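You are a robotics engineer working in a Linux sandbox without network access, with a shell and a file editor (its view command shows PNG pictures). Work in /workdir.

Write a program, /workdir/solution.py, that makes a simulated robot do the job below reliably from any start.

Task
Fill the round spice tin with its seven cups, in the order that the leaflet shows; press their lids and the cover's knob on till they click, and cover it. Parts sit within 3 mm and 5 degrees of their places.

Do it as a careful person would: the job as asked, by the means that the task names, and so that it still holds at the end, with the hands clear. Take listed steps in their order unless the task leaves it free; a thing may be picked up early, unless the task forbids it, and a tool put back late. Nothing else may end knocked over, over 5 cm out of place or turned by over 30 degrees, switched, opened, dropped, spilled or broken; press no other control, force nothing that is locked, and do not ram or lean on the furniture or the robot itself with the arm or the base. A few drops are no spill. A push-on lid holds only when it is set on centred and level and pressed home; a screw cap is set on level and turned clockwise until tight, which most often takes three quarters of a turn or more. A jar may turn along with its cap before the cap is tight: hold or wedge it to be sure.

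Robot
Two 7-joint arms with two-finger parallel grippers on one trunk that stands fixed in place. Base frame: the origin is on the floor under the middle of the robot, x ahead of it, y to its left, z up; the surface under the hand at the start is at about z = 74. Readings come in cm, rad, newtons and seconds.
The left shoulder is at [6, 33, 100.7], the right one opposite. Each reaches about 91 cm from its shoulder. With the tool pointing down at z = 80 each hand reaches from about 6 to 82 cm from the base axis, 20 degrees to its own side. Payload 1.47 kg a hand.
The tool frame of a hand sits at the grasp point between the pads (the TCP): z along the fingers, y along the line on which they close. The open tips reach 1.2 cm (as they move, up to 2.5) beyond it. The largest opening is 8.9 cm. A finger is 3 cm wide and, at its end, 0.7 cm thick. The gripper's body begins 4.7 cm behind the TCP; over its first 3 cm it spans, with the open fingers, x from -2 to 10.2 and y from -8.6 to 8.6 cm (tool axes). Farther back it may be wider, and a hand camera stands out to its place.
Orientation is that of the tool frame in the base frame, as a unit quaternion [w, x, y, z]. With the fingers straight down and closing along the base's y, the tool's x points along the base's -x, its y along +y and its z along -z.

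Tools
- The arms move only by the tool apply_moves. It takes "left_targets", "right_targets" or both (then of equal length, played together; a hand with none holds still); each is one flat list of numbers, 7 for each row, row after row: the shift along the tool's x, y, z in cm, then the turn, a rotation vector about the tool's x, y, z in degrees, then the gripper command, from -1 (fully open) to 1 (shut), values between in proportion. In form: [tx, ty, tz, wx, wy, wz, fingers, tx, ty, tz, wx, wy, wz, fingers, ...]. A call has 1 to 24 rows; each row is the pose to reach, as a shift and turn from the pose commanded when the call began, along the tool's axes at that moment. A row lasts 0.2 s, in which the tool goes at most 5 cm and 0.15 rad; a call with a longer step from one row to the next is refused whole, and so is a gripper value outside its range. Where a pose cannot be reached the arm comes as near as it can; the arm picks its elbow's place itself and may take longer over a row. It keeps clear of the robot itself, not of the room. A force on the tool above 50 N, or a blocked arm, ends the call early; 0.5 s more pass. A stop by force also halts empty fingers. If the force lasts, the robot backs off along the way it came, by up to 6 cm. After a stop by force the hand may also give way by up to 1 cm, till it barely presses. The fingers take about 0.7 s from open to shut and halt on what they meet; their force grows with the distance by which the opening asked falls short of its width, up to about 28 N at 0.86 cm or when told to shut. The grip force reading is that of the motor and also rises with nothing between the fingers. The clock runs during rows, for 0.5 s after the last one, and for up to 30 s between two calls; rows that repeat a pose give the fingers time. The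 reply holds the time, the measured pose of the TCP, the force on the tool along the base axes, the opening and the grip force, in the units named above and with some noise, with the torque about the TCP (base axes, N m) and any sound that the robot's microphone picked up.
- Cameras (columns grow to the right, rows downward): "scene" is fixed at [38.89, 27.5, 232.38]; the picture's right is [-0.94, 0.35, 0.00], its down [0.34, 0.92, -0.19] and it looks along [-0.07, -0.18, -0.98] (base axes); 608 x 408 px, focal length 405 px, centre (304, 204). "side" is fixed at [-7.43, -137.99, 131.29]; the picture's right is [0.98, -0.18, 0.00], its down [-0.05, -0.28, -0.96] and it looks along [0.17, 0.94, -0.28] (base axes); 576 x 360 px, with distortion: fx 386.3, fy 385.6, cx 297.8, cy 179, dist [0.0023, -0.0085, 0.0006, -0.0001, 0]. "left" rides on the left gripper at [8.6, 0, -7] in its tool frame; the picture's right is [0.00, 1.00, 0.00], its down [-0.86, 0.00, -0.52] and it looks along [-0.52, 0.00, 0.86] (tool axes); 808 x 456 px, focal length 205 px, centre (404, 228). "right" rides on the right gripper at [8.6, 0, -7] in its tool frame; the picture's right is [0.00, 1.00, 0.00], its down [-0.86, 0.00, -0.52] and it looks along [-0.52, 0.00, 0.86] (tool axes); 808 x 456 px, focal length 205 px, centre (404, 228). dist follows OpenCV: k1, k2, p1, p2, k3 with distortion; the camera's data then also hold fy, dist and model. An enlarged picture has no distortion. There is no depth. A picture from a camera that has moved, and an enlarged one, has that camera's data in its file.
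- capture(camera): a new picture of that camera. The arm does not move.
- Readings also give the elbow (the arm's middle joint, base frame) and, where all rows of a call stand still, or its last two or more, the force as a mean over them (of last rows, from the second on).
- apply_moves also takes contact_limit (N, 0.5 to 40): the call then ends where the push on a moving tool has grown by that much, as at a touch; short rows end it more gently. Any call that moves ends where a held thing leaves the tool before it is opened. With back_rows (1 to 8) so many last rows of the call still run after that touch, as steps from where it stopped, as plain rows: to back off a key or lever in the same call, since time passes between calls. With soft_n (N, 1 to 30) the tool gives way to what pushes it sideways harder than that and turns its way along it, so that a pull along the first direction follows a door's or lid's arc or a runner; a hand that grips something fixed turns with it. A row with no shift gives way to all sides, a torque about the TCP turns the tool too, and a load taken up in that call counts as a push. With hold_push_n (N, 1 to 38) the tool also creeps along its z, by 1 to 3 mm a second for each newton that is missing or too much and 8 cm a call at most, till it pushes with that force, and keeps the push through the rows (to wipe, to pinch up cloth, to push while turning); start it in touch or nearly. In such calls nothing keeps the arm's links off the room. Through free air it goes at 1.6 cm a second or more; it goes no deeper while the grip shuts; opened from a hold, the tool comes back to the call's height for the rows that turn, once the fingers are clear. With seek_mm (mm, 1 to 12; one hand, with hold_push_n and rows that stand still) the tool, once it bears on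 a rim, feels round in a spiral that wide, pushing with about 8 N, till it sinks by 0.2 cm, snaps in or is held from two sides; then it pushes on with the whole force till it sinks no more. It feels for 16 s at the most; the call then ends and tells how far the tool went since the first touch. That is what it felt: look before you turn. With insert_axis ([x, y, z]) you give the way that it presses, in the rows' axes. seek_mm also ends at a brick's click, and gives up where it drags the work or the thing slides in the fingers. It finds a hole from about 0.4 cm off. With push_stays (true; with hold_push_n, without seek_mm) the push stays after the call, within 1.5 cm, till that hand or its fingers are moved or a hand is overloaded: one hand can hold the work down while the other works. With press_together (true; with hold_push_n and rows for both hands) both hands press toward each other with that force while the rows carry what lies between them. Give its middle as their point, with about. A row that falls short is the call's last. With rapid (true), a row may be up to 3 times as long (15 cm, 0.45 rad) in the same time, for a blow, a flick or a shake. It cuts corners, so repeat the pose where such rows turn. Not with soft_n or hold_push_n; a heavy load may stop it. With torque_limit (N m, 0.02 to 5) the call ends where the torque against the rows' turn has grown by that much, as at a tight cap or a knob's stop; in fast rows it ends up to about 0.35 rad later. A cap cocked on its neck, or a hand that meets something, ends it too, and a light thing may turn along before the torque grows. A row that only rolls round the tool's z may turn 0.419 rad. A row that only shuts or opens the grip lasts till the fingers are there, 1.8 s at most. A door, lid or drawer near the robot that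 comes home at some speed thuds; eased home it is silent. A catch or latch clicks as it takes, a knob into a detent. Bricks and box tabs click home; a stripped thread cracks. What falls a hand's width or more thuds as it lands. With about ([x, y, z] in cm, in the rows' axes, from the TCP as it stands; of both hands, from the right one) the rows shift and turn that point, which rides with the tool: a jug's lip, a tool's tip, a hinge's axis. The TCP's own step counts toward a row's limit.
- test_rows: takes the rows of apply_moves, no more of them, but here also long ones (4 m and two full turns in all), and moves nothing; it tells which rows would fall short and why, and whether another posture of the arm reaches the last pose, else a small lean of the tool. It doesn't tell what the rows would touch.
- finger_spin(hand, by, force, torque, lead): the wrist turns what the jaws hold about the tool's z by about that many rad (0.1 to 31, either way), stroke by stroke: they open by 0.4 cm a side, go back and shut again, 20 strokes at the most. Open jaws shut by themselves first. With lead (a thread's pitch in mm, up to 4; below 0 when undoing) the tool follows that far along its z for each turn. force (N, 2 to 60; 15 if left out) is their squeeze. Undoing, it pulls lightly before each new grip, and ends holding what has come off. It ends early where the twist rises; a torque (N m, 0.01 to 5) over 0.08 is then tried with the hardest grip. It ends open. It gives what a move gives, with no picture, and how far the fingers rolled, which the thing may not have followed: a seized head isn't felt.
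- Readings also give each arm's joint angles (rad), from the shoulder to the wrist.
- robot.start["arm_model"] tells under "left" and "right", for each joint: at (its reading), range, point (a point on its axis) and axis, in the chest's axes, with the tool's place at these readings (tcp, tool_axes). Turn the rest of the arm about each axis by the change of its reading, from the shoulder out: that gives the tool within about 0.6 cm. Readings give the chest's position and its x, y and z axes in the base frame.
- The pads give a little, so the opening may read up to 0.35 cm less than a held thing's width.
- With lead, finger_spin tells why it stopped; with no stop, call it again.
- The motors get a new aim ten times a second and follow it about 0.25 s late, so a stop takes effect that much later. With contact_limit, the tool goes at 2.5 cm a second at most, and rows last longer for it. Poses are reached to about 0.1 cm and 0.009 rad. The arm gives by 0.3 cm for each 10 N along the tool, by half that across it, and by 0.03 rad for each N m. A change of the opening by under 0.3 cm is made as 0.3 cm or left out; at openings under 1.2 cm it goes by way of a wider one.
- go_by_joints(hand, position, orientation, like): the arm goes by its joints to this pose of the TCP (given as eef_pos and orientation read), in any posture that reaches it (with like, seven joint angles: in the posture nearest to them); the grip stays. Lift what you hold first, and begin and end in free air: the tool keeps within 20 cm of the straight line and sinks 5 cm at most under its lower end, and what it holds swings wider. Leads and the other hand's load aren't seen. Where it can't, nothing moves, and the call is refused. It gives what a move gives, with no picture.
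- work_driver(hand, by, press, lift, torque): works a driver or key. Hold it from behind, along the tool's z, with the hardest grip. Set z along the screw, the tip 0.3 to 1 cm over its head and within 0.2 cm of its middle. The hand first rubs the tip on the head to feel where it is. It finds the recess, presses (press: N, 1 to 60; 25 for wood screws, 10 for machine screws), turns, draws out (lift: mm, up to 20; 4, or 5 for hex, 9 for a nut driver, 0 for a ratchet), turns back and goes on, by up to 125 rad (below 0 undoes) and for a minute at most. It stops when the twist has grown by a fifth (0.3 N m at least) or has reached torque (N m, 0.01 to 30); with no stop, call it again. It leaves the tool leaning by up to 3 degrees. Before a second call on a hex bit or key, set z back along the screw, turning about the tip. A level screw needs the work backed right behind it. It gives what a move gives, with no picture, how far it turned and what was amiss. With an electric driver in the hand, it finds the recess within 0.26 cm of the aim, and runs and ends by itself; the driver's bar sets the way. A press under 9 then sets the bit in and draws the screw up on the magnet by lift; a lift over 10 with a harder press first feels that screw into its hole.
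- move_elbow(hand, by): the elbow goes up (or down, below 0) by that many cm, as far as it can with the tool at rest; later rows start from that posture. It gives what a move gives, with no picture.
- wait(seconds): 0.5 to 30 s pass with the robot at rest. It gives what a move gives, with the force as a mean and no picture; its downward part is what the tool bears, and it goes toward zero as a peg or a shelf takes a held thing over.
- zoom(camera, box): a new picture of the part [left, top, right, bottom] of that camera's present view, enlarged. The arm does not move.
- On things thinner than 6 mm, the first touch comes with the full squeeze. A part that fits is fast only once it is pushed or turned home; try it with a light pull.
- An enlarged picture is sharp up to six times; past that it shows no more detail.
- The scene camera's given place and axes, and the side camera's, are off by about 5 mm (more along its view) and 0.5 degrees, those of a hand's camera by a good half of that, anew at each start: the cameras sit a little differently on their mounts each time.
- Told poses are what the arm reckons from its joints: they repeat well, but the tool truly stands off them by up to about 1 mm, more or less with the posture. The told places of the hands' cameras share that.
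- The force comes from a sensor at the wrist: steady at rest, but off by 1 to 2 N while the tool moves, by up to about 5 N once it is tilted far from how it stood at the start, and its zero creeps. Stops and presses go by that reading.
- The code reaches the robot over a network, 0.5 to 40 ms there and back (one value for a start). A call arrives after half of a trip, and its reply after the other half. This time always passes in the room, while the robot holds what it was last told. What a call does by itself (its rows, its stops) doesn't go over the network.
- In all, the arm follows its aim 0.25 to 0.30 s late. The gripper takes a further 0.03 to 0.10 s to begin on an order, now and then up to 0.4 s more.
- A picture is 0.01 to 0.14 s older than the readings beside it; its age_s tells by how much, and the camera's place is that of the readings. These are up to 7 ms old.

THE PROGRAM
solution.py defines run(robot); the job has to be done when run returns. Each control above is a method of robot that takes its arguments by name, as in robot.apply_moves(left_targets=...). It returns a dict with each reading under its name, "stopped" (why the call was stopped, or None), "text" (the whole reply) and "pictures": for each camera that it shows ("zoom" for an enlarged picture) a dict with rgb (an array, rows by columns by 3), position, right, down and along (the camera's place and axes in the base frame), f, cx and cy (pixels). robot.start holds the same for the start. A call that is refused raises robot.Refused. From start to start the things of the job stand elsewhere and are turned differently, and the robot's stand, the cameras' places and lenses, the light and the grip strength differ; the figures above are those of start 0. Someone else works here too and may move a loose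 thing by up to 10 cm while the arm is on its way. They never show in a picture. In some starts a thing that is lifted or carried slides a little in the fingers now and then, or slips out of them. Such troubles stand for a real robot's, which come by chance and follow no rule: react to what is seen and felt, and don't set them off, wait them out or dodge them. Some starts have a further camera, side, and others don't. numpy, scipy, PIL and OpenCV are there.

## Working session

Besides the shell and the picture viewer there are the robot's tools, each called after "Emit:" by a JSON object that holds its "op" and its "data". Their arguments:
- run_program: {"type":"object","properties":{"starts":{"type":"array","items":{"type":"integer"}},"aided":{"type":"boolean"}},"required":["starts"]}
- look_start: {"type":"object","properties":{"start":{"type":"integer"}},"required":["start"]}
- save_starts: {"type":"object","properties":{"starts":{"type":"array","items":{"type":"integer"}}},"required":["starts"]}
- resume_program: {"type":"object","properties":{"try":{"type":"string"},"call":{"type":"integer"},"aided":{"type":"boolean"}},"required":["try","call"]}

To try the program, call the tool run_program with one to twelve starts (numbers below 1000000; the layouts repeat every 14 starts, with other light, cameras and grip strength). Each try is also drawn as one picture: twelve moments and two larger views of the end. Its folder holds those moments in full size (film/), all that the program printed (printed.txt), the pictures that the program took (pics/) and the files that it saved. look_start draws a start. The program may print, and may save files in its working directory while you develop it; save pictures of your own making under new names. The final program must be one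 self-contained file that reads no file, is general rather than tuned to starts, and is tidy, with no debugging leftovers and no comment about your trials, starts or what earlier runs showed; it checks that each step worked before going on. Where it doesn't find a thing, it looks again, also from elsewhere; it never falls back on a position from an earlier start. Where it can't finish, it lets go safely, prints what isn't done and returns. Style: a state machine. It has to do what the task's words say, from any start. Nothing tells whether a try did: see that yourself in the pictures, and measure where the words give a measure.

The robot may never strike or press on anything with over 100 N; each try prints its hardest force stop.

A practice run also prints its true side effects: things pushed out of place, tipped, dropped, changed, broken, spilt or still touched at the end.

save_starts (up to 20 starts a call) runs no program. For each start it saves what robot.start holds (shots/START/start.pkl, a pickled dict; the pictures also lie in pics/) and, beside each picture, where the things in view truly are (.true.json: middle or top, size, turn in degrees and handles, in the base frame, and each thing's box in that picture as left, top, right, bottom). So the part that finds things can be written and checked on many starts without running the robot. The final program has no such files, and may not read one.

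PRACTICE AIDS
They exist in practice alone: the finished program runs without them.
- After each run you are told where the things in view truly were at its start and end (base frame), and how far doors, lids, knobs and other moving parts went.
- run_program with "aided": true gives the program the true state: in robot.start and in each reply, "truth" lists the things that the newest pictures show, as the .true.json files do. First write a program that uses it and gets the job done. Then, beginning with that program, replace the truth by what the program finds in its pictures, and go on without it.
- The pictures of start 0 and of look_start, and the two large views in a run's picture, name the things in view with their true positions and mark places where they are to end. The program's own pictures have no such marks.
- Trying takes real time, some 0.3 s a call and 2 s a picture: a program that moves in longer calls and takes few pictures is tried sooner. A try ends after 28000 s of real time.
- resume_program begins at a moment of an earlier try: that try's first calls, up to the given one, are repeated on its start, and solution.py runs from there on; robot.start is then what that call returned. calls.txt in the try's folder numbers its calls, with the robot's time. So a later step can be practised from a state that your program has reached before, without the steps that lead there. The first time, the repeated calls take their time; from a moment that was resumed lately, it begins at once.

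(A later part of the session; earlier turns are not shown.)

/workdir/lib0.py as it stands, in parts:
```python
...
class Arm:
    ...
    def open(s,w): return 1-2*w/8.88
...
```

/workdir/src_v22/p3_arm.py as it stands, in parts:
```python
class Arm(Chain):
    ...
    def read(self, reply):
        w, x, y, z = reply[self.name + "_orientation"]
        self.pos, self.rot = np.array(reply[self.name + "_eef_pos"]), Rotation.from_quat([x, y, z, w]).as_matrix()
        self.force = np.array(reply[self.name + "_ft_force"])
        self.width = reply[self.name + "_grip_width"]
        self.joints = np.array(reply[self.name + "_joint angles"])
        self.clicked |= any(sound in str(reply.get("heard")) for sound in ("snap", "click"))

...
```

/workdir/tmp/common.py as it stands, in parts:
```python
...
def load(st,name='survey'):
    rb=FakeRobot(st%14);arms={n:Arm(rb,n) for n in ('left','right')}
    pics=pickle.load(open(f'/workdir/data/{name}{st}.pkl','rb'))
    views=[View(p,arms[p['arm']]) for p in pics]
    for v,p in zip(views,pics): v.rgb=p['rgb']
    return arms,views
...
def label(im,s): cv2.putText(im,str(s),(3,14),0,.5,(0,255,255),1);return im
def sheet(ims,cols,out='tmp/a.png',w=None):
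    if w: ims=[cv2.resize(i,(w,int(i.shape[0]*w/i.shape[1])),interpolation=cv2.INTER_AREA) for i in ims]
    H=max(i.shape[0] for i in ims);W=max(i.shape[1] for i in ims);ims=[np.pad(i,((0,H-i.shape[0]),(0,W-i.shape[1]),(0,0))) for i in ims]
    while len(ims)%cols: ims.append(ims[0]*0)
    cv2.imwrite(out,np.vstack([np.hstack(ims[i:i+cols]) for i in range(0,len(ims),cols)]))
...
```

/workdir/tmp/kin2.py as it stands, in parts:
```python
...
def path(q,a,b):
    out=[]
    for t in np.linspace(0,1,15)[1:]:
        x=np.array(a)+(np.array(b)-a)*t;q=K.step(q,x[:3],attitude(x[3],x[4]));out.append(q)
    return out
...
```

Emit:
{"op": "run_program", "data": {"starts": [300,301,302,303,304,305,306,307,308,309,310,311]}}

```text
start 300: the program ran to its end; ended at 867 s after 566 calls; force stops 0; side effects: none; picture: runs/023_start300/film.png
truly, at the start (base frame, cm): turmeric cup middle [71.7, 18.2, 76.0], turned 96.0 degrees; chilli powder cup middle [64.2, 7.9, 76.0], turned -77.0 degrees; urad dal cup middle [59.7, 0.1, 76.0], turned 97.0 degrees; mustard seed cup middle [53.9, 16.1, 76.0], turned 108.0 degrees; masoor dal cup middle [42.4, 4.5, 76.0], turned -171.0 degrees; cardamom cup middle [63.1, 15.2, 76.0], turned 88.0 degrees; cumin cup middle [57.4, 6.8, 76.0], turned 107.0 degrees; big steel cover middle [65.7, 57.1, 75.2], turned 101.0 degrees; window cup lid middle [38.1, 60.0, 75.0], turned -152.0 degrees; window cup lid middle [44.6, 29.9, 75.0], turned 38.0 degrees; window cup lid middle [44.3, 44.0, 75.0], turned -8.0 degrees; window cup lid middle [73.9, 10.0, 75.0], turned 111.0 degrees; window cup lid middle [69.0, -1.6, 75.0], turned 81.0 degrees; window cup lid middle [80.5, 18.1, 75.0], turned 107.0 degrees; window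 cup lid middle [38.5, 15.3, 75.0], turned 158.0 degrees; black cover knob middle [87.5, 7.7, 75.4], turned -98.0 degrees
truly, at the end (base frame, cm): turmeric cup middle [62.0, 31.6, 76.4], turned 107.0 degrees; chilli powder cup middle [63.2, 25.5, 76.4], turned 44.0 degrees; urad dal cup middle [67.9, 29.6, 76.4], turned 97.0 degrees; mustard seed cup middle [66.6, 35.6, 76.4], turned 165.0 degrees; masoor dal cup middle [60.9, 37.6, 76.4], turned -31.0 degrees; cardamom cup middle [56.2, 33.6, 76.4], turned 78.0 degrees; cumin cup middle [57.2, 27.6, 76.4], turned 163.0 degrees; big steel cover middle [62.0, 31.6, 80.8], turned 78.0 degrees; window cup lid middle [60.9, 37.6, 78.7], turned 172.0 degrees; window cup lid middle [62.0, 31.6, 78.7], turned 41.0 degrees; window cup lid middle [63.2, 25.5, 78.7], turned -31.0 degrees; window cup lid middle [56.2, 33.6, 78.7], turned 131.0 degrees; window cup lid middle [57.2, 27.6, 78.7], turned 125.0 degrees; window cup lid middle [67.9, 29.6, 78.7], turned 114.0 degrees; window cup lid middle [66.6, 35.6, 78.7], turned -170.0 degrees; black cover knob middle [62.0, 31.6, 82.3], turned -132.0 degrees
The tin is filled and covered.

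start 301: the program ran to its end; ended at 1105 s after 733 calls; force stops 0; side effects: none; picture: runs/023_start301/film.png
truly, at the start (base frame, cm): turmeric cup middle [43.2, -1.2, 76.0], turned -31.0 degrees; chilli powder cup middle [67.7, -22.5, 76.0], turned 91.0 degrees; urad dal cup middle [32.9, -0.6, 76.0], turned 14.0 degrees; mustard seed cup middle [49.6, 25.4, 76.0], turned -140.0 degrees; masoor dal cup middle [58.2, -22.0, 76.0], turned 81.0 degrees; cardamom cup middle [31.4, -13.4, 76.0], turned 9.0 degrees; cumin cup middle [48.3, -13.4, 76.0], turned 159.0 degrees; big steel cover middle [68.2, 33.1, 75.2], turned 89.0 degrees; window cup lid middle [37.2, 20.4, 75.0], turned -51.0 degrees; window cup lid middle [57.8, 48.3, 75.0], turned -71.0 degrees; window cup lid middle [45.7, 43.1, 75.0], turned 75.0 degrees; window cup lid middle [60.6, -13.8, 75.0], turned -26.0 degrees; window cup lid middle [45.0, -21.4, 75.0], turned -168.0 degrees; window cup lid middle [74.7, -5.1, 75.0], turned 97.0 degrees; window cup lid middle [73.9, -15.8, 75.0], turned -178.0 degrees; black cover knob middle [87.4, -18.2, 75.4], turned 153.0 degrees
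truly, at the end (base frame, cm): turmeric cup middle [59.9, 9.9, 76.4], turned -12.0 degrees; chilli powder cup middle [59.8, 3.6, 76.4], turned 158.0 degrees; urad dal cup middle [65.1, 6.7, 76.4], turned 19.0 degrees; mustard seed cup middle [65.3, 12.7, 76.4], turned -100.0 degrees; masoor dal cup middle [60.0, 15.8, 76.4], turned 40.0 degrees; cardamom cup middle [54.7, 12.8, 76.4], turned -10.0 degrees; cumin cup middle [54.6, 6.7, 76.4], turned 152.0 degrees; big steel cover middle [60.0, 9.8, 80.8], turned 66.0 degrees; window cup lid middle [65.3, 12.7, 78.7], turned -48.0 degrees; window cup lid middle [60.0, 15.8, 78.7], turned 6.0 degrees; window cup lid middle [54.6, 6.7, 78.7], turned 32.0 degrees; window cup lid middle [59.9, 9.9, 78.7], turned -7.0 degrees; window cup lid middle [54.7, 12.8, 78.7], turned -142.0 degrees; window cup lid middle [65.1, 6.7, 78.7], turned 89.0 degrees; window cup lid middle [59.8, 3.6, 78.7], turned -144.0 degrees; black cover knob middle [60.0, 9.8, 82.3], turned -177.0 degrees
In carry: the right arm was stopped (right hand): the held thing left the tool.
The tin is filled and covered.

start 302: the program ran to its end; ended at 997 s after 671 calls; force stops 0; side effects: none; picture: runs/023_start302/film.png
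truly, at the start (base frame, cm): turmeric cup middle [42.4, -24.4, 76.0], turned -149.0 degrees; chilli powder cup middle [62.6, -13.3, 76.0], turned 70.0 degrees; urad dal cup middle [40.3, 3.0, 76.0], turned -89.0 degrees; mustard seed cup middle [51.4, -4.5, 76.0], turned 87.0 degrees; masoor dal cup middle [30.7, -16.0, 76.0], turned -71.0 degrees; cardamom cup middle [67.3, -21.2, 76.0], turned -132.0 degrees; cumin cup middle [50.0, -16.0, 76.0], turned 14.0 degrees; big steel cover middle [66.0, 43.4, 75.2], turned -4.0 degrees; window cup lid middle [43.6, 29.4, 75.0], turned -95.0 degrees; window cup lid middle [30.0, 24.7, 75.0], turned -47.0 degrees; window cup lid middle [34.3, 11.4, 75.0], turned -66.0 degrees; window cup lid middle [73.8, -3.3, 75.0], turned 100.0 degrees; window cup lid middle [71.8, -11.8, 75.0], turned -94.0 degrees; window cup lid middle [42.3, -4.2, 75.0], turned -161.0 degrees; window cup lid middle [76.7, -22.3, 75.0], turned 99.0 degrees; black cover knob middle [86.8, -22.3, 75.4], turned 136.0 degrees
truly, at the end (base frame, cm): turmeric cup middle [59.1, 11.7, 76.4], turned -124.0 degrees; chilli powder cup middle [59.1, 5.5, 76.4], turned 129.0 degrees; urad dal cup middle [64.6, 8.7, 76.4], turned -93.0 degrees; mustard seed cup middle [64.3, 14.9, 76.4], turned 158.0 degrees; masoor dal cup middle [58.8, 17.8, 76.4], turned -13.0 degrees; cardamom cup middle [53.5, 14.6, 76.4], turned 178.0 degrees; cumin cup middle [53.8, 8.5, 76.4], turned 11.0 degrees; big steel cover middle [59.1, 11.6, 80.8], turned -36.0 degrees; window cup lid middle [59.1, 5.5, 78.7], turned -118.0 degrees; window cup lid middle [58.8, 17.8, 78.7], turned -44.0 degrees; window cup lid middle [64.3, 14.9, 78.7], turned -46.0 degrees; window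 cup lid middle [64.6, 8.7, 78.7], turned 78.0 degrees; window cup lid middle [53.8, 8.5, 78.7], turned -70.0 degrees; window cup lid middle [59.1, 11.7, 78.7], turned -138.0 degrees; window cup lid middle [53.5, 14.6, 78.7], turned 136.0 degrees; black cover knob middle [59.1, 11.6, 82.3], turned -156.0 degrees
The tin is filled and covered.

start 303: the program ran to its end; ended at 1041 s after 710 calls; force stops 0; side effects: none; picture: runs/023_start303/film.png
truly, at the start (base frame, cm): turmeric cup middle [39.7, 16.1, 76.0], turned 155.0 degrees; chilli powder cup middle [67.1, -1.1, 76.0], turned 98.0 degrees; urad dal cup middle [45.0, -10.4, 76.0], turned -31.0 degrees; mustard seed cup middle [44.2, -0.2, 76.0], turned -12.0 degrees; masoor dal cup middle [55.6, -18.6, 76.0], turned -90.0 degrees; cardamom cup middle [70.6, -22.1, 76.0], turned -82.0 degrees; cumin cup middle [35.0, -5.7, 76.0], turned 7.0 degrees; big steel cover middle [69.5, 42.6, 75.2], turned 86.0 degrees; window cup lid middle [47.8, 36.8, 75.0], turned 85.0 degrees; window cup lid middle [55.4, 52.1, 75.0], turned 3.0 degrees; window cup lid middle [40.0, 26.1, 75.0], turned -2.0 degrees; window cup lid middle [80.8, -19.7, 75.0], turned 179.0 degrees; window cup lid middle [55.9, -8.2, 75.0], turned -127.0 degrees; window cup lid middle [65.0, -9.1, 75.0], turned 58.0 degrees; window cup lid middle [75.1, -10.4, 75.0], turned 72.0 degrees; black cover knob middle [58.5, -0.2, 75.4], turned 82.0 degrees
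truly, at the end (base frame, cm): turmeric cup middle [61.7, 14.1, 76.4], turned 162.0 degrees; chilli powder cup middle [61.3, 8.0, 76.4], turned 128.0 degrees; urad dal cup middle [66.9, 10.8, 76.4], turned -25.0 degrees; mustard seed cup middle [67.1, 16.9, 76.4], turned 57.0 degrees; masoor dal cup middle [62.0, 20.3, 76.4], turned -140.0 degrees; cardamom cup middle [56.5, 17.4, 76.4], turned -134.0 degrees; cumin cup middle [56.2, 11.3, 76.4], turned -22.0 degrees; big steel cover middle [61.6, 14.1, 80.8], turned 59.0 degrees; window cup lid middle [67.1, 16.9, 78.7], turned 65.0 degrees; window cup lid middle [62.0, 20.3, 78.7], turned 66.0 degrees; window cup lid middle [66.9, 10.8, 78.7], turned -11.0 degrees; window cup lid middle [56.5, 17.4, 78.7], turned -146.0 degrees; window cup lid middle [61.3, 8.0, 78.7], turned -112.0 degrees; window cup lid middle [61.7, 14.1, 78.7], turned 74.0 degrees; window cup lid middle [56.2, 11.3, 78.7], turned 122.0 degrees; black cover knob middle [61.6, 14.1, 82.3], turned 137.0 degrees
In grasp: the right arm was stopped in row 5 (right hand): the held thing left the tool.
In grasp: the left arm was stopped in row 5 (left hand): the held thing left the tool.
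The tin is filled and covered.

start 304: the program ran to its end; ended at 1386 s after 1022 calls; force stops 0; side effects: none; picture: runs/023_start304/film.png
truly, at the start (base frame, cm): turmeric cup middle [69.7, -7.2, 76.0], turned 59.0 degrees; chilli powder cup middle [78.2, 10.2, 76.0], turned 96.0 degrees; urad dal cup middle [37.8, -13.4, 76.0], turned -29.0 degrees; mustard seed cup middle [48.3, 13.5, 76.0], turned -30.0 degrees; masoor dal cup middle [80.9, -12.8, 76.0], turned -126.0 degrees; cardamom cup middle [66.5, 1.9, 76.0], turned 92.0 degrees; cumin cup middle [47.1, 5.0, 76.0], turned -14.0 degrees; big steel cover middle [74.2, 40.9, 75.2], turned 85.0 degrees; window cup lid middle [58.2, 56.2, 75.0], turned -147.0 degrees; window cup lid middle [57.9, 37.3, 75.0], turned 111.0 degrees; window cup lid middle [46.1, 41.7, 75.0], turned -24.0 degrees; window cup lid middle [51.3, -14.1, 75.0], turned -47.0 degrees; window cup lid middle [72.4, -15.8, 75.0], turned -162.0 degrees; window cup lid middle [73.7, 2.0, 75.0], turned 93.0 degrees; window cup lid middle [49.8, -4.8, 75.0], turned 29.0 degrees; black cover knob middle [57.2, 2.6, 75.4], turned 109.0 degrees
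truly, at the end (base frame, cm): turmeric cup middle [63.2, 18.0, 76.4], turned 77.0 degrees; chilli powder cup middle [63.0, 11.8, 76.4], turned 24.0 degrees; urad dal cup middle [68.4, 14.7, 76.4], turned -18.0 degrees; mustard seed cup middle [68.7, 20.8, 76.4], turned -9.0 degrees; masoor dal cup middle [47.6, 0.1, 76.3], turned -152.0 degrees; cardamom cup middle [58.0, 21.3, 76.4], turned 82.0 degrees; cumin cup middle [57.6, 15.1, 76.4], turned 32.0 degrees; big steel cover middle [74.2, 40.9, 75.2], turned 85.0 degrees; window cup lid middle [58.2, 56.2, 75.0], turned -147.0 degrees; window cup lid middle [57.9, 37.3, 75.0], turned 111.0 degrees; window cup lid middle [46.1, 41.7, 75.0], turned -24.0 degrees; window cup lid middle [51.3, -14.1, 75.0], turned -47.0 degrees; window cup lid middle [72.4, -15.8, 75.0], turned -162.0 degrees; window cup lid middle [73.7, 2.0, 75.0], turned 93.0 degrees; window cup lid middle [49.8, -4.8, 75.0], turned 29.0 degrees; black cover knob middle [57.2, 2.6, 75.4], turned 109.0 degrees
In grasp: the left arm was stopped in row 5 (left hand): the held thing left the tool.
In grasp: the left arm was stopped in row 5 (left hand): the held thing left the tool.
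In survey: cannot find the masoor.
In survey: cannot find the masoor.
In survey: cannot find the masoor.
In survey: cannot find the masoor.
In survey: cannot find the masoor.
In survey: cannot find the masoor.
In survey: cannot find the masoor.
In survey: cannot find the masoor.
In survey: cannot find the masoor.
In survey: cannot find the masoor.
Not done: masoor, lid, lid, lid, lid, lid, lid, lid, knob, cover.

start 305: the program ran to its end; ended at 1406 s after 992 calls; force stops 0; side effects: none; picture: runs/023_start305/film.png
truly, at the start (base frame, cm): turmeric cup middle [74.2, -26.1, 76.0], turned 177.0 degrees; chilli powder cup middle [67.0, -7.0, 76.0], turned 80.0 degrees; urad dal cup middle [31.8, 6.9, 76.0], turned -16.0 degrees; mustard seed cup middle [42.8, 8.8, 76.0], turned -119.0 degrees; masoor dal cup middle [62.4, -24.8, 76.0], turned -81.0 degrees; cardamom cup middle [59.2, -13.1, 76.0], turned -178.0 degrees; cumin cup middle [39.4, -4.1, 76.0], turned 10.0 degrees; big steel cover middle [68.4, 33.4, 75.2], turned 89.0 degrees; window cup lid middle [49.9, 29.2, 75.0], turned -65.0 degrees; window cup lid middle [42.7, 38.0, 75.0], turned -84.0 degrees; window cup lid middle [43.9, 18.0, 75.0], turned 11.0 degrees; window cup lid middle [45.1, -16.3, 75.0], turned 11.0 degrees; window cup lid middle [82.5, -21.2, 75.0], turned -82.0 degrees; window cup lid middle [75.1, 0.5, 75.0], turned 88.0 degrees; window cup lid middle [67.6, -17.5, 75.0], turned -85.0 degrees; black cover knob middle [75.3, -16.7, 75.4], turned -120.0 degrees
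truly, at the end (base frame, cm): turmeric cup middle [60.5, 8.5, 76.4], turned -88.0 degrees; chilli powder cup middle [60.2, 2.3, 76.4], turned 154.0 degrees; urad dal cup middle [65.6, 5.2, 76.4], turned -16.0 degrees; mustard seed cup middle [65.9, 11.3, 76.4], turned -56.0 degrees; masoor dal cup middle [61.8, -20.2, 76.3], turned 9.0 degrees; cardamom cup middle [55.1, 11.7, 76.4], turned 120.0 degrees; cumin cup middle [54.9, 5.5, 76.4], turned -14.0 degrees; big steel cover middle [68.4, 33.4, 75.2], turned 89.0 degrees; window cup lid middle [49.9, 29.2, 75.0], turned -65.0 degrees; window cup lid middle [42.7, 38.0, 75.0], turned -84.0 degrees; window cup lid middle [43.9, 18.0, 75.0], turned 11.0 degrees; window cup lid middle [45.1, -16.3, 75.0], turned 11.0 degrees; window cup lid middle [82.5, -21.2, 75.0], turned -82.0 degrees; window cup lid middle [75.1, 0.5, 75.0], turned 88.0 degrees; window cup lid middle [67.6, -17.5, 75.0], turned -85.0 degrees; black cover knob middle [75.3, -16.7, 75.4], turned -120.0 degrees
In approach: the turmeric is not to be seen where it was.
In grasp: the right arm was stopped in row 4 (right hand): the held thing left the tool.
In survey: cannot find the masoor.
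In survey: cannot find the masoor.
In survey: cannot find the masoor.
In survey: cannot find the masoor.
In survey: cannot find the masoor.
In survey: cannot find the masoor.
In survey: cannot find the masoor.
In survey: cannot find the masoor.
In survey: cannot find the masoor.
In survey: cannot find the masoor.
Not done: masoor, lid, lid, lid, lid, lid, lid, lid, knob, cover.

start 306: the program ran to its end; ended at 1453 s after 979 calls; force stops 0; side effects: none; picture: runs/023_start306/film.png
truly, at the start (base frame, cm): turmeric cup middle [47.8, -14.3, 76.0], turned 96.0 degrees; chilli powder cup middle [73.3, -5.0, 76.0], turned 95.0 degrees; urad dal cup middle [50.3, -22.8, 76.0], turned 100.0 degrees; mustard seed cup middle [46.4, -2.6, 76.0], turned 116.0 degrees; masoor dal cup middle [61.8, -21.1, 76.0], turned -92.0 degrees; cardamom cup middle [79.2, -19.8, 76.0], turned -131.0 degrees; cumin cup middle [60.1, -5.5, 76.0], turned -34.0 degrees; big steel cover middle [69.8, 34.3, 75.2], turned 95.0 degrees; window cup lid middle [44.4, 32.3, 75.0], turned 111.0 degrees; window cup lid middle [41.5, 41.0, 75.0], turned 160.0 degrees; window cup lid middle [51.2, 42.6, 75.0], turned 143.0 degrees; window cup lid middle [66.2, -13.0, 75.0], turned 99.0 degrees; window cup lid middle [71.6, -23.6, 75.0], turned 100.0 degrees; window cup lid middle [80.6, -6.7, 75.0], turned -172.0 degrees; window cup lid middle [91.2, -19.0, 75.0], turned -74.0 degrees; black cover knob middle [44.5, -24.8, 75.4], turned 63.0 degrees
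truly, at the end (base frame, cm): turmeric cup middle [63.9, 10.2, 76.4], turned 123.0 degrees; chilli powder cup middle [64.5, 4.1, 76.4], turned -154.0 degrees; urad dal cup middle [69.6, 7.7, 76.4], turned 179.0 degrees; mustard seed cup middle [68.9, 13.7, 76.4], turned -171.0 degrees; masoor dal cup middle [63.3, 16.3, 76.4], turned -92.0 degrees; cardamom cup middle [58.3, 12.9, 76.4], turned -171.0 degrees; cumin cup middle [58.9, 6.6, 76.4], turned -38.0 degrees; big steel cover middle [63.9, 10.2, 80.8], turned 72.0 degrees; window cup lid middle [63.9, 10.2, 78.7], turned 90.0 degrees; window cup lid middle [69.6, 7.7, 78.7], turned 119.0 degrees; window cup lid middle [64.5, 4.1, 78.7], turned 105.0 degrees; window cup lid middle [68.9, 13.7, 78.7], turned 119.0 degrees; window cup lid middle [58.3, 12.9, 78.7], turned 133.0 degrees; window cup lid middle [58.9, 6.6, 78.7], turned -155.0 degrees; window cup lid middle [63.3, 16.3, 78.7], turned -29.0 degrees; black cover knob middle [63.9, 10.2, 82.3], turned 127.0 degrees
In grasp: the right arm was stopped in row 5 (right hand): the held thing left the tool.
In set_down: the masoor does not go into its place.
In approach: the knob is not to be seen where it was.
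The tin is filled and covered.

start 307: the program ran to its end; ended at 1146 s after 746 calls; force stops 0; side effects: none; picture: runs/023_start307/film.png
truly, at the start (base frame, cm): turmeric cup middle [82.5, -13.1, 76.0], turned 103.0 degrees; chilli powder cup middle [68.9, 5.2, 76.0], turned 106.0 degrees; urad dal cup middle [56.0, -11.6, 76.0], turned 138.0 degrees; mustard seed cup middle [37.9, 5.0, 76.0], turned 40.0 degrees; masoor dal cup middle [38.4, 27.8, 76.0], turned 179.0 degrees; cardamom cup middle [57.4, 3.4, 76.0], turned 90.0 degrees; cumin cup middle [49.4, -2.6, 76.0], turned 98.0 degrees; big steel cover middle [61.0, 44.6, 75.2], turned 92.0 degrees; window cup lid middle [42.6, 48.6, 75.0], turned -122.0 degrees; window cup lid middle [55.8, 61.3, 75.0], turned -88.0 degrees; window cup lid middle [38.3, 37.9, 75.0], turned 6.0 degrees; window cup lid middle [66.7, -2.9, 75.0], turned 91.0 degrees; window cup lid middle [68.5, -11.5, 75.0], turned 43.0 degrees; window cup lid middle [41.5, -4.0, 75.0], turned 123.0 degrees; window cup lid middle [80.1, -5.3, 75.0], turned 103.0 degrees; black cover knob middle [55.5, -4.5, 75.4], turned -113.0 degrees
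truly, at the end (base frame, cm): turmeric cup middle [58.7, 20.4, 76.4], turned 125.0 degrees; chilli powder cup middle [58.8, 14.2, 76.4], turned -18.0 degrees; urad dal cup middle [64.2, 17.5, 76.4], turned 132.0 degrees; mustard seed cup middle [64.0, 23.6, 76.4], turned 105.0 degrees; masoor dal cup middle [58.6, 26.6, 76.4], turned 98.0 degrees; cardamom cup middle [53.3, 23.4, 76.4], turned 80.0 degrees; cumin cup middle [53.5, 17.2, 76.4], turned 82.0 degrees; big steel cover middle [58.8, 20.4, 80.8], turned 67.0 degrees; window cup lid middle [53.3, 23.4, 78.7], turned -156.0 degrees; window cup lid middle [58.6, 26.6, 78.7], turned -13.0 degrees; window cup lid middle [58.8, 14.2, 78.7], turned -22.0 degrees; window cup lid middle [58.7, 20.4, 78.7], turned 108.0 degrees; window cup lid middle [64.0, 23.6, 78.7], turned 69.0 degrees; window cup lid middle [64.2, 17.5, 78.7], turned 155.0 degrees; window cup lid middle [53.5, 17.2, 78.7], turned 136.0 degrees; black cover knob middle [58.8, 20.4, 82.3], turned -91.0 degrees
In grasp: the right arm was stopped in row 5 (right hand): the held thing left the tool.
In grasp: the left arm was stopped in row 5 (left hand): the held thing left the tool.
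In approach: the chilli is not to be seen where it was.
The tin is filled and covered.

start 308: the program ran to its end; ended at 987 s after 656 calls; force stops 0; side effects: none; picture: runs/023_start308/film.png
truly, at the start (base frame, cm): turmeric cup middle [49.8, 9.3, 76.0], turned 69.0 degrees; chilli powder cup middle [79.5, -31.6, 76.0], turned 130.0 degrees; urad dal cup middle [47.4, -14.9, 76.0], turned -18.0 degrees; mustard seed cup middle [48.1, -7.6, 76.0], turned 92.0 degrees; masoor dal cup middle [61.7, -30.0, 76.0], turned 100.0 degrees; cardamom cup middle [34.7, -10.8, 76.0], turned -34.0 degrees; cumin cup middle [48.3, 0.2, 76.0], turned 101.0 degrees; big steel cover middle [71.0, 25.7, 75.2], turned 87.0 degrees; window cup lid middle [53.9, 17.6, 75.0], turned -72.0 degrees; window cup lid middle [41.6, 15.5, 75.0], turned 76.0 degrees; window cup lid middle [53.8, 30.5, 75.0], turned 179.0 degrees; window cup lid middle [91.5, -23.9, 75.0], turned -48.0 degrees; window cup lid middle [63.1, -22.3, 75.0], turned -81.0 degrees; window cup lid middle [71.2, -23.0, 75.0], turned -25.0 degrees; window cup lid middle [62.6, -11.9, 75.0], turned -179.0 degrees; black cover knob middle [76.0, -16.4, 75.4], turned -174.0 degrees
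truly, at the end (base frame, cm): turmeric cup middle [65.1, 2.4, 76.4], turned 70.0 degrees; chilli powder cup middle [65.1, -4.0, 76.4], turned -149.0 degrees; urad dal cup middle [70.6, -0.8, 76.4], turned -10.0 degrees; mustard seed cup middle [70.4, 5.3, 76.4], turned 170.0 degrees; masoor dal cup middle [65.2, 8.4, 76.4], turned 133.0 degrees; cardamom cup middle [59.9, 5.4, 76.4], turned -19.0 degrees; cumin cup middle [59.7, -0.8, 76.4], turned 79.0 degrees; big steel cover middle [65.1, 2.4, 80.8], turned 66.0 degrees; window cup lid middle [70.6, -0.8, 78.7], turned -92.0 degrees; window cup lid middle [59.9, 5.4, 78.7], turned 75.0 degrees; window cup lid middle [70.4, 5.3, 78.7], turned 159.0 degrees; window cup lid middle [65.2, 8.4, 78.7], turned -5.0 degrees; window cup lid middle [65.1, -4.0, 78.7], turned -66.0 degrees; window cup lid middle [59.7, -0.8, 78.7], turned -3.0 degrees; window cup lid middle [65.1, 2.4, 78.7], turned 164.0 degrees; black cover knob middle [65.1, 2.4, 82.3], turned 152.0 degrees
The tin is filled and covered.

start 309: the program ran to its end; ended at 1027 s after 667 calls; force stops 0; side effects: none; picture: runs/023_start309/film.png
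truly, at the start (base frame, cm): turmeric cup middle [45.0, -6.7, 76.0], turned 20.0 degrees; chilli powder cup middle [75.8, -18.5, 76.0], turned 72.0 degrees; urad dal cup middle [35.3, -17.8, 76.0], turned 17.0 degrees; mustard seed cup middle [64.9, -18.2, 76.0], turned 69.0 degrees; masoor dal cup middle [88.7, -38.5, 76.0], turned -166.0 degrees; cardamom cup middle [67.3, -34.1, 76.0], turned 154.0 degrees; cumin cup middle [44.5, -23.5, 76.0], turned 130.0 degrees; big steel cover middle [78.6, 19.2, 75.2], turned 74.0 degrees; window cup lid middle [50.1, 8.3, 75.0], turned 104.0 degrees; window cup lid middle [40.5, 20.3, 75.0], turned -2.0 degrees; window cup lid middle [61.6, 32.4, 75.0], turned 106.0 degrees; window cup lid middle [67.0, -26.9, 75.0], turned 81.0 degrees; window cup lid middle [47.4, -15.6, 75.0], turned 87.0 degrees; window cup lid middle [55.0, -26.9, 75.0], turned 113.0 degrees; window cup lid middle [75.2, -37.3, 75.0], turned -171.0 degrees; black cover knob middle [86.9, -30.4, 75.4], turned 68.0 degrees
truly, at the end (base frame, cm): turmeric cup middle [67.5, -1.5, 76.4], turned 16.0 degrees; chilli powder cup middle [66.4, -7.5, 76.4], turned 97.0 degrees; urad dal cup middle [72.4, -5.4, 76.4], turned -65.0 degrees; mustard seed cup middle [73.5, 0.6, 76.4], turned 82.0 degrees; masoor dal cup middle [68.8, 4.8, 76.4], turned -165.0 degrees; cardamom cup middle [62.8, 2.7, 76.4], turned 103.0 degrees; cumin cup middle [61.7, -3.4, 76.4], turned 123.0 degrees; big steel cover middle [67.5, -1.4, 80.8], turned 56.0 degrees; window cup lid middle [72.4, -5.4, 78.7], turned 83.0 degrees; window cup lid middle [67.5, -1.5, 78.7], turned -11.0 degrees; window cup lid middle [73.5, 0.6, 78.7], turned 80.0 degrees; window cup lid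 middle [66.4, -7.5, 78.7], turned 98.0 degrees; window cup lid middle [61.7, -3.4, 78.7], turned 103.0 degrees; window cup lid middle [62.8, 2.7, 78.7], turned 138.0 degrees; window cup lid middle [68.8, 4.8, 78.7], turned -136.0 degrees; black cover knob middle [67.5, -1.4, 82.3], turned 70.0 degrees
The tin is filled and covered.

start 310: the program ran to its end; ended at 1080 s after 735 calls; force stops 0; side effects: none; picture: runs/023_start310/film.png
truly, at the start (base frame, cm): turmeric cup middle [45.0, -11.0, 76.0], turned 144.0 degrees; chilli powder cup middle [91.5, -15.7, 76.0], turned 138.0 degrees; urad dal cup middle [51.5, -28.6, 76.0], turned -176.0 degrees; mustard seed cup middle [42.3, 15.1, 76.0], turned -86.0 degrees; masoor dal cup middle [56.0, -19.0, 76.0], turned -145.0 degrees; cardamom cup middle [54.3, -10.8, 76.0], turned 84.0 degrees; cumin cup middle [35.0, -26.2, 76.0], turned 4.0 degrees; big steel cover middle [66.3, 28.9, 75.2], turned 92.0 degrees; window cup lid middle [33.9, 15.9, 75.0], turned 35.0 degrees; window cup lid middle [36.0, 36.4, 75.0], turned -145.0 degrees; window cup lid middle [47.2, 36.8, 75.0], turned 143.0 degrees; window cup lid middle [66.4, -18.6, 75.0], turned 60.0 degrees; window cup lid middle [69.8, -30.3, 75.0], turned 42.0 degrees; window cup lid middle [75.7, -14.6, 75.0], turned 105.0 degrees; window cup lid middle [44.1, -20.8, 75.0], turned -72.0 degrees; black cover knob middle [89.3, -29.8, 75.4], turned -98.0 degrees
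truly, at the end (base frame, cm): turmeric cup middle [59.1, 4.1, 76.4], turned 164.0 degrees; chilli powder cup middle [59.1, -2.1, 76.4], turned -140.0 degrees; urad dal cup middle [64.5, 1.1, 76.4], turned 137.0 degrees; mustard seed cup middle [64.4, 7.1, 76.4], turned -27.0 degrees; masoor dal cup middle [59.1, 10.3, 76.4], turned -65.0 degrees; cardamom cup middle [53.7, 7.1, 76.4], turned 99.0 degrees; cumin cup middle [53.8, 1.0, 76.4], turned 9.0 degrees; big steel cover middle [59.1, 4.0, 80.8], turned 67.0 degrees; window cup lid middle [59.1, -2.1, 78.7], turned 34.0 degrees; window cup lid middle [64.4, 7.1, 78.7], turned -175.0 degrees; window cup lid middle [59.1, 4.1, 78.7], turned 109.0 degrees; window cup lid middle [64.5, 1.1, 78.7], turned 78.0 degrees; window cup lid middle [59.1, 10.3, 78.7], turned 79.0 degrees; window cup lid middle [53.8, 1.0, 78.7], turned 128.0 degrees; window cup lid middle [53.7, 7.1, 78.7], turned -50.0 degrees; black cover knob middle [59.1, 4.0, 82.3], turned -80.0 degrees
The tin is filled and covered.

start 311: the program ran to its end; ended at 978 s after 641 calls; force stops 0; side effects: none; picture: runs/023_start311/film.png
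truly, at the start (base frame, cm): turmeric cup middle [78.1, -28.3, 76.0], turned -154.0 degrees; chilli powder cup middle [62.4, -8.1, 76.0], turned 109.0 degrees; urad dal cup middle [49.5, -20.4, 76.0], turned -18.0 degrees; mustard seed cup middle [38.1, 9.8, 76.0], turned -6.0 degrees; masoor dal cup middle [50.9, -27.7, 76.0], turned -88.0 degrees; cardamom cup middle [65.2, -28.2, 76.0], turned 77.0 degrees; cumin cup middle [37.1, -26.8, 76.0], turned -112.0 degrees; big steel cover middle [64.4, 30.3, 75.2], turned 90.0 degrees; window cup lid middle [49.2, 26.2, 75.0], turned 112.0 degrees; window cup lid middle [36.2, 22.8, 75.0], turned 180.0 degrees; window cup lid middle [32.3, 31.9, 75.0], turned -89.0 degrees; window cup lid middle [42.9, -8.3, 75.0], turned 150.0 degrees; window cup lid middle [51.6, -11.3, 75.0], turned -78.0 degrees; window cup lid middle [71.5, -8.8, 75.0], turned 66.0 degrees; window cup lid middle [68.8, -20.9, 75.0], turned -177.0 degrees; black cover knob middle [43.4, -34.6, 75.4], turned -126.0 degrees
truly, at the end (base frame, cm): turmeric cup middle [58.5, 6.7, 76.4], turned -121.0 degrees; chilli powder cup middle [58.6, 0.6, 76.4], turned 43.0 degrees; urad dal cup middle [64.0, 3.6, 76.4], turned 70.0 degrees; mustard seed cup middle [63.9, 9.6, 76.4], turned 56.0 degrees; masoor dal cup middle [58.6, 12.7, 76.4], turned 2.0 degrees; cardamom cup middle [53.3, 9.9, 76.4], turned 17.0 degrees; cumin cup middle [53.2, 3.7, 76.4], turned -106.0 degrees; big steel cover middle [58.6, 6.6, 80.8], turned 66.0 degrees; window cup lid middle [53.2, 3.7, 78.7], turned 89.0 degrees; window cup lid middle [53.3, 9.9, 78.7], turned 172.0 degrees; window cup lid middle [58.6, 12.7, 78.7], turned -107.0 degrees; window cup lid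 middle [58.6, 0.6, 78.7], turned 167.0 degrees; window cup lid middle [58.5, 6.7, 78.7], turned -60.0 degrees; window cup lid middle [63.9, 9.6, 78.7], turned 47.0 degrees; window cup lid middle [64.0, 3.6, 78.7], turned -156.0 degrees; black cover knob middle [58.6, 6.6, 82.3], turned -123.0 degrees
The tin is filled and covered.
```

View /workdir/runs/023_start304/film.png

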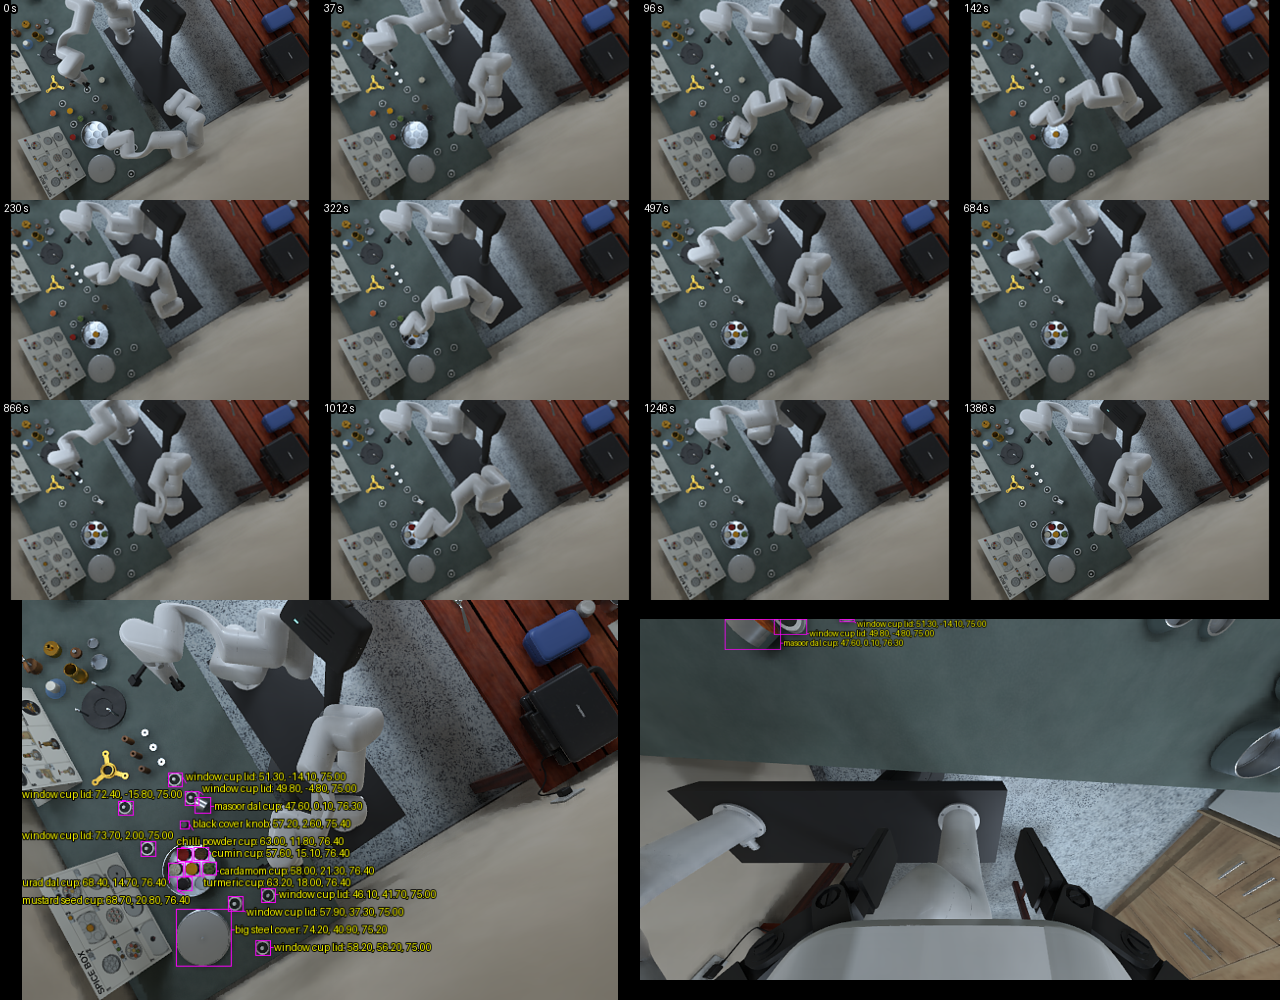

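```bash
cd /workdir && for s in 304 305; do ls runs/023_start$s/pics | wc -l; ls runs/023_start$s/pics | head -3; grep -n "left the tool" runs/023_start$s/calls.txt | cut -c1-300; done; head -30 runs/023_start304/calls.txt | cut -c1-200
```

```text
640
000_left.json
000_left.png
000_right.json
626
000_left.json
000_left.png
000_right.json
1 3.6 s go_by_joints
2 7.1 s go_by_joints
3 8.4 s go_by_joints
4 11.8 s go_by_joints
5 11.8 s zoom
6 13.4 s go_by_joints
7 13.4 s zoom
8 15.5 s go_by_joints
9 16.5 s go_by_joints
10 16.5 s zoom
11 17.8 s go_by_joints
12 18.8 s go_by_joints
13 18.8 s zoom
14 20.1 s go_by_joints
15 20.1 s zoom
16 21.6 s go_by_joints
17 21.6 s zoom
18 25.4 s go_by_joints
19 25.4 s zoom
20 27.2 s go_by_joints
21 28.9 s go_by_joints
22 29.9 s go_by_joints
23 31.9 s go_by_joints
24 33.4 s go_by_joints
25 33.4 s zoom
26 35.0 s go_by_joints
27 35.0 s zoom
28 37.1 s go_by_joints
29 38.1 s go_by_joints
30 38.1 s zoom
```

```bash
cd /workdir && ls runs/023_start304/pics | sed -n '7,14p'; cat runs/023_start304/pics/005*.json | head -c 900; echo; python3 - <<'E'
import json,glob
for s in (304,305):
    L=[l.split() for l in open(f'runs/023_start{s}/calls.txt')]
    Z=[l for l in L if l[3]=='zoom']
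    F=sorted(f for f in glob.glob(f'runs/023_start{s}/pics/*.json') if '000_' not in f and 'true' not in f)
    print(len(Z),len(F))
    for z,f in list(zip(Z,F))[60:100]:
        d=json.load(open(f));print(z[0],z[1],f[-18:],[round(x,1) for x in d['position']],[round(x,2) for x in d['along']])
E
```

```text
000_side.json
000_side.png
006_zoom.json
006_zoom.png
009_zoom.json
009_zoom.png
012_zoom.json
012_zoom.png

316 316
226 333.3 pics/135_zoom.json [65.5, -28.1, 117.6] [-0.18, 0.07, -0.98]
228 335.7 pics/138_zoom.json [66.3, -8.9, 118.2] [-0.05, -0.02, -1.0]
231 342.2 pics/140_zoom.json [54.7, -6.1, 103.0] [-0.51, -0.0, -0.86]
234 347.7 pics/142_zoom.json [46.5, -5.6, 103.0] [0.45, -0.26, -0.85]
240 354.1 pics/150_zoom.json [57.0, 15.9, 95.4] [-0.52, 0.01, -0.86]
241 354.1 pics/154_zoom.json [58.9, 15.9, 88.8] [-0.52, 0.01, -0.86]
251 371.8 pics/157_zoom.json [58.8, 15.9, 85.9] [-0.52, 0.01, -0.86]
259 383.4 pics/163_zoom.json [74.8, 23.5, 95.3] [-0.47, -0.21, -0.86]
262 390.2 pics/164_zoom.json [74.8, 23.6, 95.3] [-0.47, -0.21, -0.86]
265 395.9 pics/175_zoom.json [74.7, 23.5, 95.2] [-0.47, -0.21, -0.86]
272 404.1 pics/177_zoom.json [41.7, -18.8, 95.4] [-0.29, 0.43, -0.86]
273 404.1 pics/181_zoom.json [42.9, -20.5, 88.8] [-0.29, 0.43, -0.86]
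283 421.0 pics/184_zoom.json [42.8, -20.5, 85.8] [-0.29, 0.43, -0.86]
289 429.3 pics/190_zoom.json [73.1, 9.8, 95.4] [-0.36, 0.37, -0.86]
292 435.8 pics/191_zoom.json [73.1, 9.9, 95.4] [-0.36, 0.37, -0.86]
295 441.3 pics/203_zoom.json [73.1, 10.0, 95.3] [-0.37, 0.36, -0.86]
304 451.8 pics/205_zoom.json [77.7, 10.9, 98.2] [-0.08, 0.08, -0.99]
306 453.4 pics/209_zoom.json [81.0, 7.7, 91.6] [-0.08, 0.08, -0.99]
309 456.5 pics/212_zoom.json [81.1, 7.6, 88.6] [-0.08, 0.08, -0.99]
312 458.8 pics/218_zoom.json [63.3, 12.6, 98.1] [0.05, 0.1, -0.99]
314 460.9 pics/219_zoom.json [63.4, 12.6, 98.2] [0.05, 0.1, -0.99]
316 462.9 pics/232_zoom.json [63.2, 12.7, 98.1] [0.06, 0.09, -0.99]
318 466.8 pics/235_zoom.json [52.7, 1.4, 95.3] [-0.43, 0.29, -0.86]
325 475.8 pics/238_zoom.json [54.3, 0.2, 88.9] [-0.43, 0.29, -0.86]
327 477.4 pics/242_zoom.json [54.3, 0.2, 85.8] [-0.43, 0.29, -0.86]
330 480.5 pics/247_zoom.json [64.2, 17.2, 95.3] [-0.5, -0.15, -0.85]
333 482.8 pics/248_zoom.json [64.1, 17.2, 95.3] [-0.5, -0.14, -0.85]
335 484.9 pics/260_zoom.json [64.2, 17.2, 95.3] [-0.49, -0.14, -0.86]
337 486.9 pics/262_zoom.json [72.4, -1.1, 95.3] [-0.46, 0.24, -0.86]
339 490.7 pics/266_zoom.json [74.3, -2.0, 88.8] [-0.46, 0.24, -0.86]
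345 502.6 pics/269_zoom.json [74.3, -2.0, 85.9] [-0.46, 0.24, -0.86]
348 506.9 pics/275_zoom.json [63.1, 17.2, 95.3] [-0.39, 0.34, -0.86]
350 508.5 pics/276_zoom.json [63.1, 17.2, 95.3] [-0.39, 0.34, -0.86]
353 511.9 pics/287_zoom.json [63.0, 17.1, 95.2] [-0.39, 0.34, -0.86]
355 513.4 pics/296_zoom.json [82.4, -12.4, 97.6] [-0.22, -0.06, -0.97]
361 521.1 pics/299_zoom.json [86.3, -11.3, 91.0] [-0.22, -0.06, -0.97]
364 525.4 pics/302_zoom.json [86.2, -11.4, 88.0] [-0.22, -0.06, -0.97]
366 527.0 pics/310_zoom.json [45.9, 6.2, 97.5] [-0.12, -0.19, -0.97]
369 530.4 pics/311_zoom.json [45.9, 6.2, 97.6] [-0.12, -0.19, -0.97]
371 532.6 pics/321_zoom.json [45.7, 6.3, 97.5] [-0.11, -0.19, -0.97]
309 309
231 362.7 pics/179_zoom.json [38.0, 0.7, 88.8] [-0.37, 0.37, -0.86]
234 370.1 pics/183_zoom.json [38.0, 0.6, 85.8] [-0.36, 0.37, -0.86]
237 375.8 pics/189_zoom.json [70.3, 0.4, 95.3] [-0.36, 0.37, -0.86]
242 382.5 pics/190_zoom.json [70.3, 0.4, 95.3] [-0.36, 0.37, -0.86]
243 382.6 pics/201_zoom.json [70.3, 0.5, 95.3] [-0.36, 0.37, -0.86]
253 400.9 pics/211_zoom.json [73.6, -7.0, 95.4] [-0.51, -0.02, -0.86]
256 405.2 pics/215_zoom.json [75.7, -6.8, 88.8] [-0.52, -0.02, -0.86]
259 411.9 pics/218_zoom.json [75.7, -6.7, 85.8] [-0.51, -0.02, -0.86]
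262 417.5 pics/223_zoom.json [62.0, 8.7, 95.3] [-0.13, -0.5, -0.86]
274 433.2 pics/224_zoom.json [62.0, 8.7, 95.3] [-0.13, -0.5, -0.86]
276 435.7 pics/236_zoom.json [62.1, 8.6, 95.2] [-0.14, -0.5, -0.86]
279 438.9 pics/240_zoom.json [44.4, 0.2, 95.2] [-0.39, -0.34, -0.85]
282 441.6 pics/243_zoom.json [46.0, 1.6, 88.7] [-0.39, -0.34, -0.85]
284 443.8 pics/246_zoom.json [46.1, 1.5, 85.8] [-0.39, -0.34, -0.85]
286 445.9 pics/253_zoom.json [61.4, 7.5, 95.3] [-0.49, -0.15, -0.86]
288 450.0 pics/254_zoom.json [61.4, 7.5, 95.3] [-0.49, -0.15, -0.86]
295 459.7 pics/265_zoom.json [61.4, 7.4, 95.2] [-0.5, -0.15, -0.85]
297 461.4 pics/267_zoom.json [65.4, -10.6, 95.3] [-0.49, -0.18, -0.85]
300 464.6 pics/270_zoom.json [67.5, -10.1, 88.8] [-0.49, -0.18, -0.85]
303 467.1 pics/273_zoom.json [67.4, -10.2, 85.7] [-0.49, -0.18, -0.85]
305 468.4 pics/279_zoom.json [60.1, 7.1, 95.3] [-0.38, 0.35, -0.86]
307 469.8 pics/280_zoom.json [60.1, 7.0, 95.3] [-0.38, 0.35, -0.86]
309 473.7 pics/291_zoom.json [60.2, 7.2, 95.3] [-0.39, 0.33, -0.86]
315 485.8 pics/294_zoom.json [67.3, -24.2, 96.1] [-0.42, -0.07, -0.9]
318 489.5 pics/297_zoom.json [70.1, -23.8, 89.6] [-0.42, -0.07, -0.9]
320 491.2 pics/300_zoom.json [70.2, -23.8, 86.6] [-0.42, -0.06, -0.9]
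323 494.7 pics/313_zoom.json [43.4, 12.3, 119.0] [0.4, 0.33, -0.86]
325 496.2 pics/315_zoom.json [53.6, 18.5, 117.0] [-0.09, 0.51, -0.86]
331 504.8 pics/318_zoom.json [49.3, 25.1, 116.4] [-0.36, -0.0, -0.93]
334 509.3 pics/322_zoom.json [65.5, 28.0, 117.5] [-0.18, -0.07, -0.98]
336 511.0 pics/324_zoom.json [66.3, 9.1, 118.2] [-0.06, 0.01, -1.0]
339 514.5 pics/326_zoom.json [54.7, 6.2, 103.0] [-0.52, -0.0, -0.85]
341 516.0 pics/328_zoom.json [46.6, 5.6, 103.0] [0.45, 0.26, -0.86]
347 532.1 pics/335_zoom.json [43.3, -12.4, 119.0] [0.4, -0.33, -0.85]
349 534.6 pics/337_zoom.json [53.6, -18.4, 116.9] [-0.09, -0.51, -0.86]
352 538.0 pics/340_zoom.json [49.4, -25.0, 116.4] [-0.36, -0.0, -0.93]
355 540.5 pics/344_zoom.json [65.5, -28.1, 117.5] [-0.18, 0.06, -0.98]
357 542.6 pics/346_zoom.json [66.2, -8.8, 118.3] [-0.05, -0.01, -1.0]
359 544.0 pics/348_zoom.json [54.8, -6.0, 102.9] [-0.52, -0.0, -0.86]
361 548.7 pics/350_zoom.json [46.5, -5.6, 102.9] [0.45, -0.26, -0.86]cat: 'runs/023_start304/pics/005*.json': No such file or directory
```

```bash
cd /workdir && cat runs/023_start304/pics/006_zoom.json; cat >> tmp/common.py <<'E'
import json
def plainpics(d):
    d=f'/workdir/runs/{d}';Z=[int(l.split()[0]) for l in open(d+'/calls.txt') if 'zoom' in l]
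    F=sorted(glob.glob(d+'/pics/*_zoom.json'),key=lambda f:int(os.path.basename(f).split('_')[0]))
    return [dict(json.load(open(f)),call=z,file=f[:-4]+'png') for z,f in zip(Z[-len(F):],F)]
E
python3 - <<'E'
exec(open('/workdir/tmp/common.py').read())
ims=[]
for s,xy in ((304,(47.6,.1)),(305,(61.8,-20.2))):
    P=plainpics(f'023_start{s}');k=max(i for i,p in enumerate(P) if p['position'][2]<100)
    print(s,[(p['call'],np.round(p['position'],1)) for p in P[k-3:k+2]])
    ims.append(label(cv2.resize(cv2.imread(P[k]['file'])[:,176:632],(300,300)),P[k]['call']))
    n=0
    for p in P[k+1:k+25]:
        q=(np.r_[xy,76.3]-p['position'])@np.c_[p['right'],p['down'],p['along']];u,v=np.int32(p['f']*q[:2]/q[2]+[p['cx'],p['cy']]);r=int(6*p['f']/q[2])
        if 20<u<788 and 20<v<436 and n<9:
            im=np.pad(cv2.imread(p['file']),((200,200),(200,200),(0,0)));n+=1
            ims.append(label(cv2.resize(im[v+200-r:v+200+r,u+200-r:u+200+r],(300,300),interpolation=cv2.INTER_CUBIC),p['call']))
    while len(ims)%5: ims.append(ims[0]*0)
sheet(ims,5)
E
```

```text
{"position": [43.48, 12.38, 119.05], "right": [-0.644, 0.7651, 0.0005], "down": [0.6556, 0.5514, 0.5158], "along": [0.3944, 0.3325, -0.8566], "f": 348.2, "cx": 404.0, "cy": 387.9, "age_s": 0.045}304 [(283, array([45.7,  6.3, 97.5])), (289, array([50.5,  1.2, 95.3])), (292, array([52.1, -0.1, 88.8])), (295, array([52.1,  0.1, 85.8])), (304, array([ 43.4,  12.3, 119. ]))]
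305 [(253, array([60.2,  7.2, 95.3])), (256, array([ 67.3, -24.2,  96.1])), (259, array([ 70.1, -23.8,  89.6])), (262, array([ 70.2, -23.8,  86.6])), (274, array([ 43.4,  12.4, 119. ]))]
```

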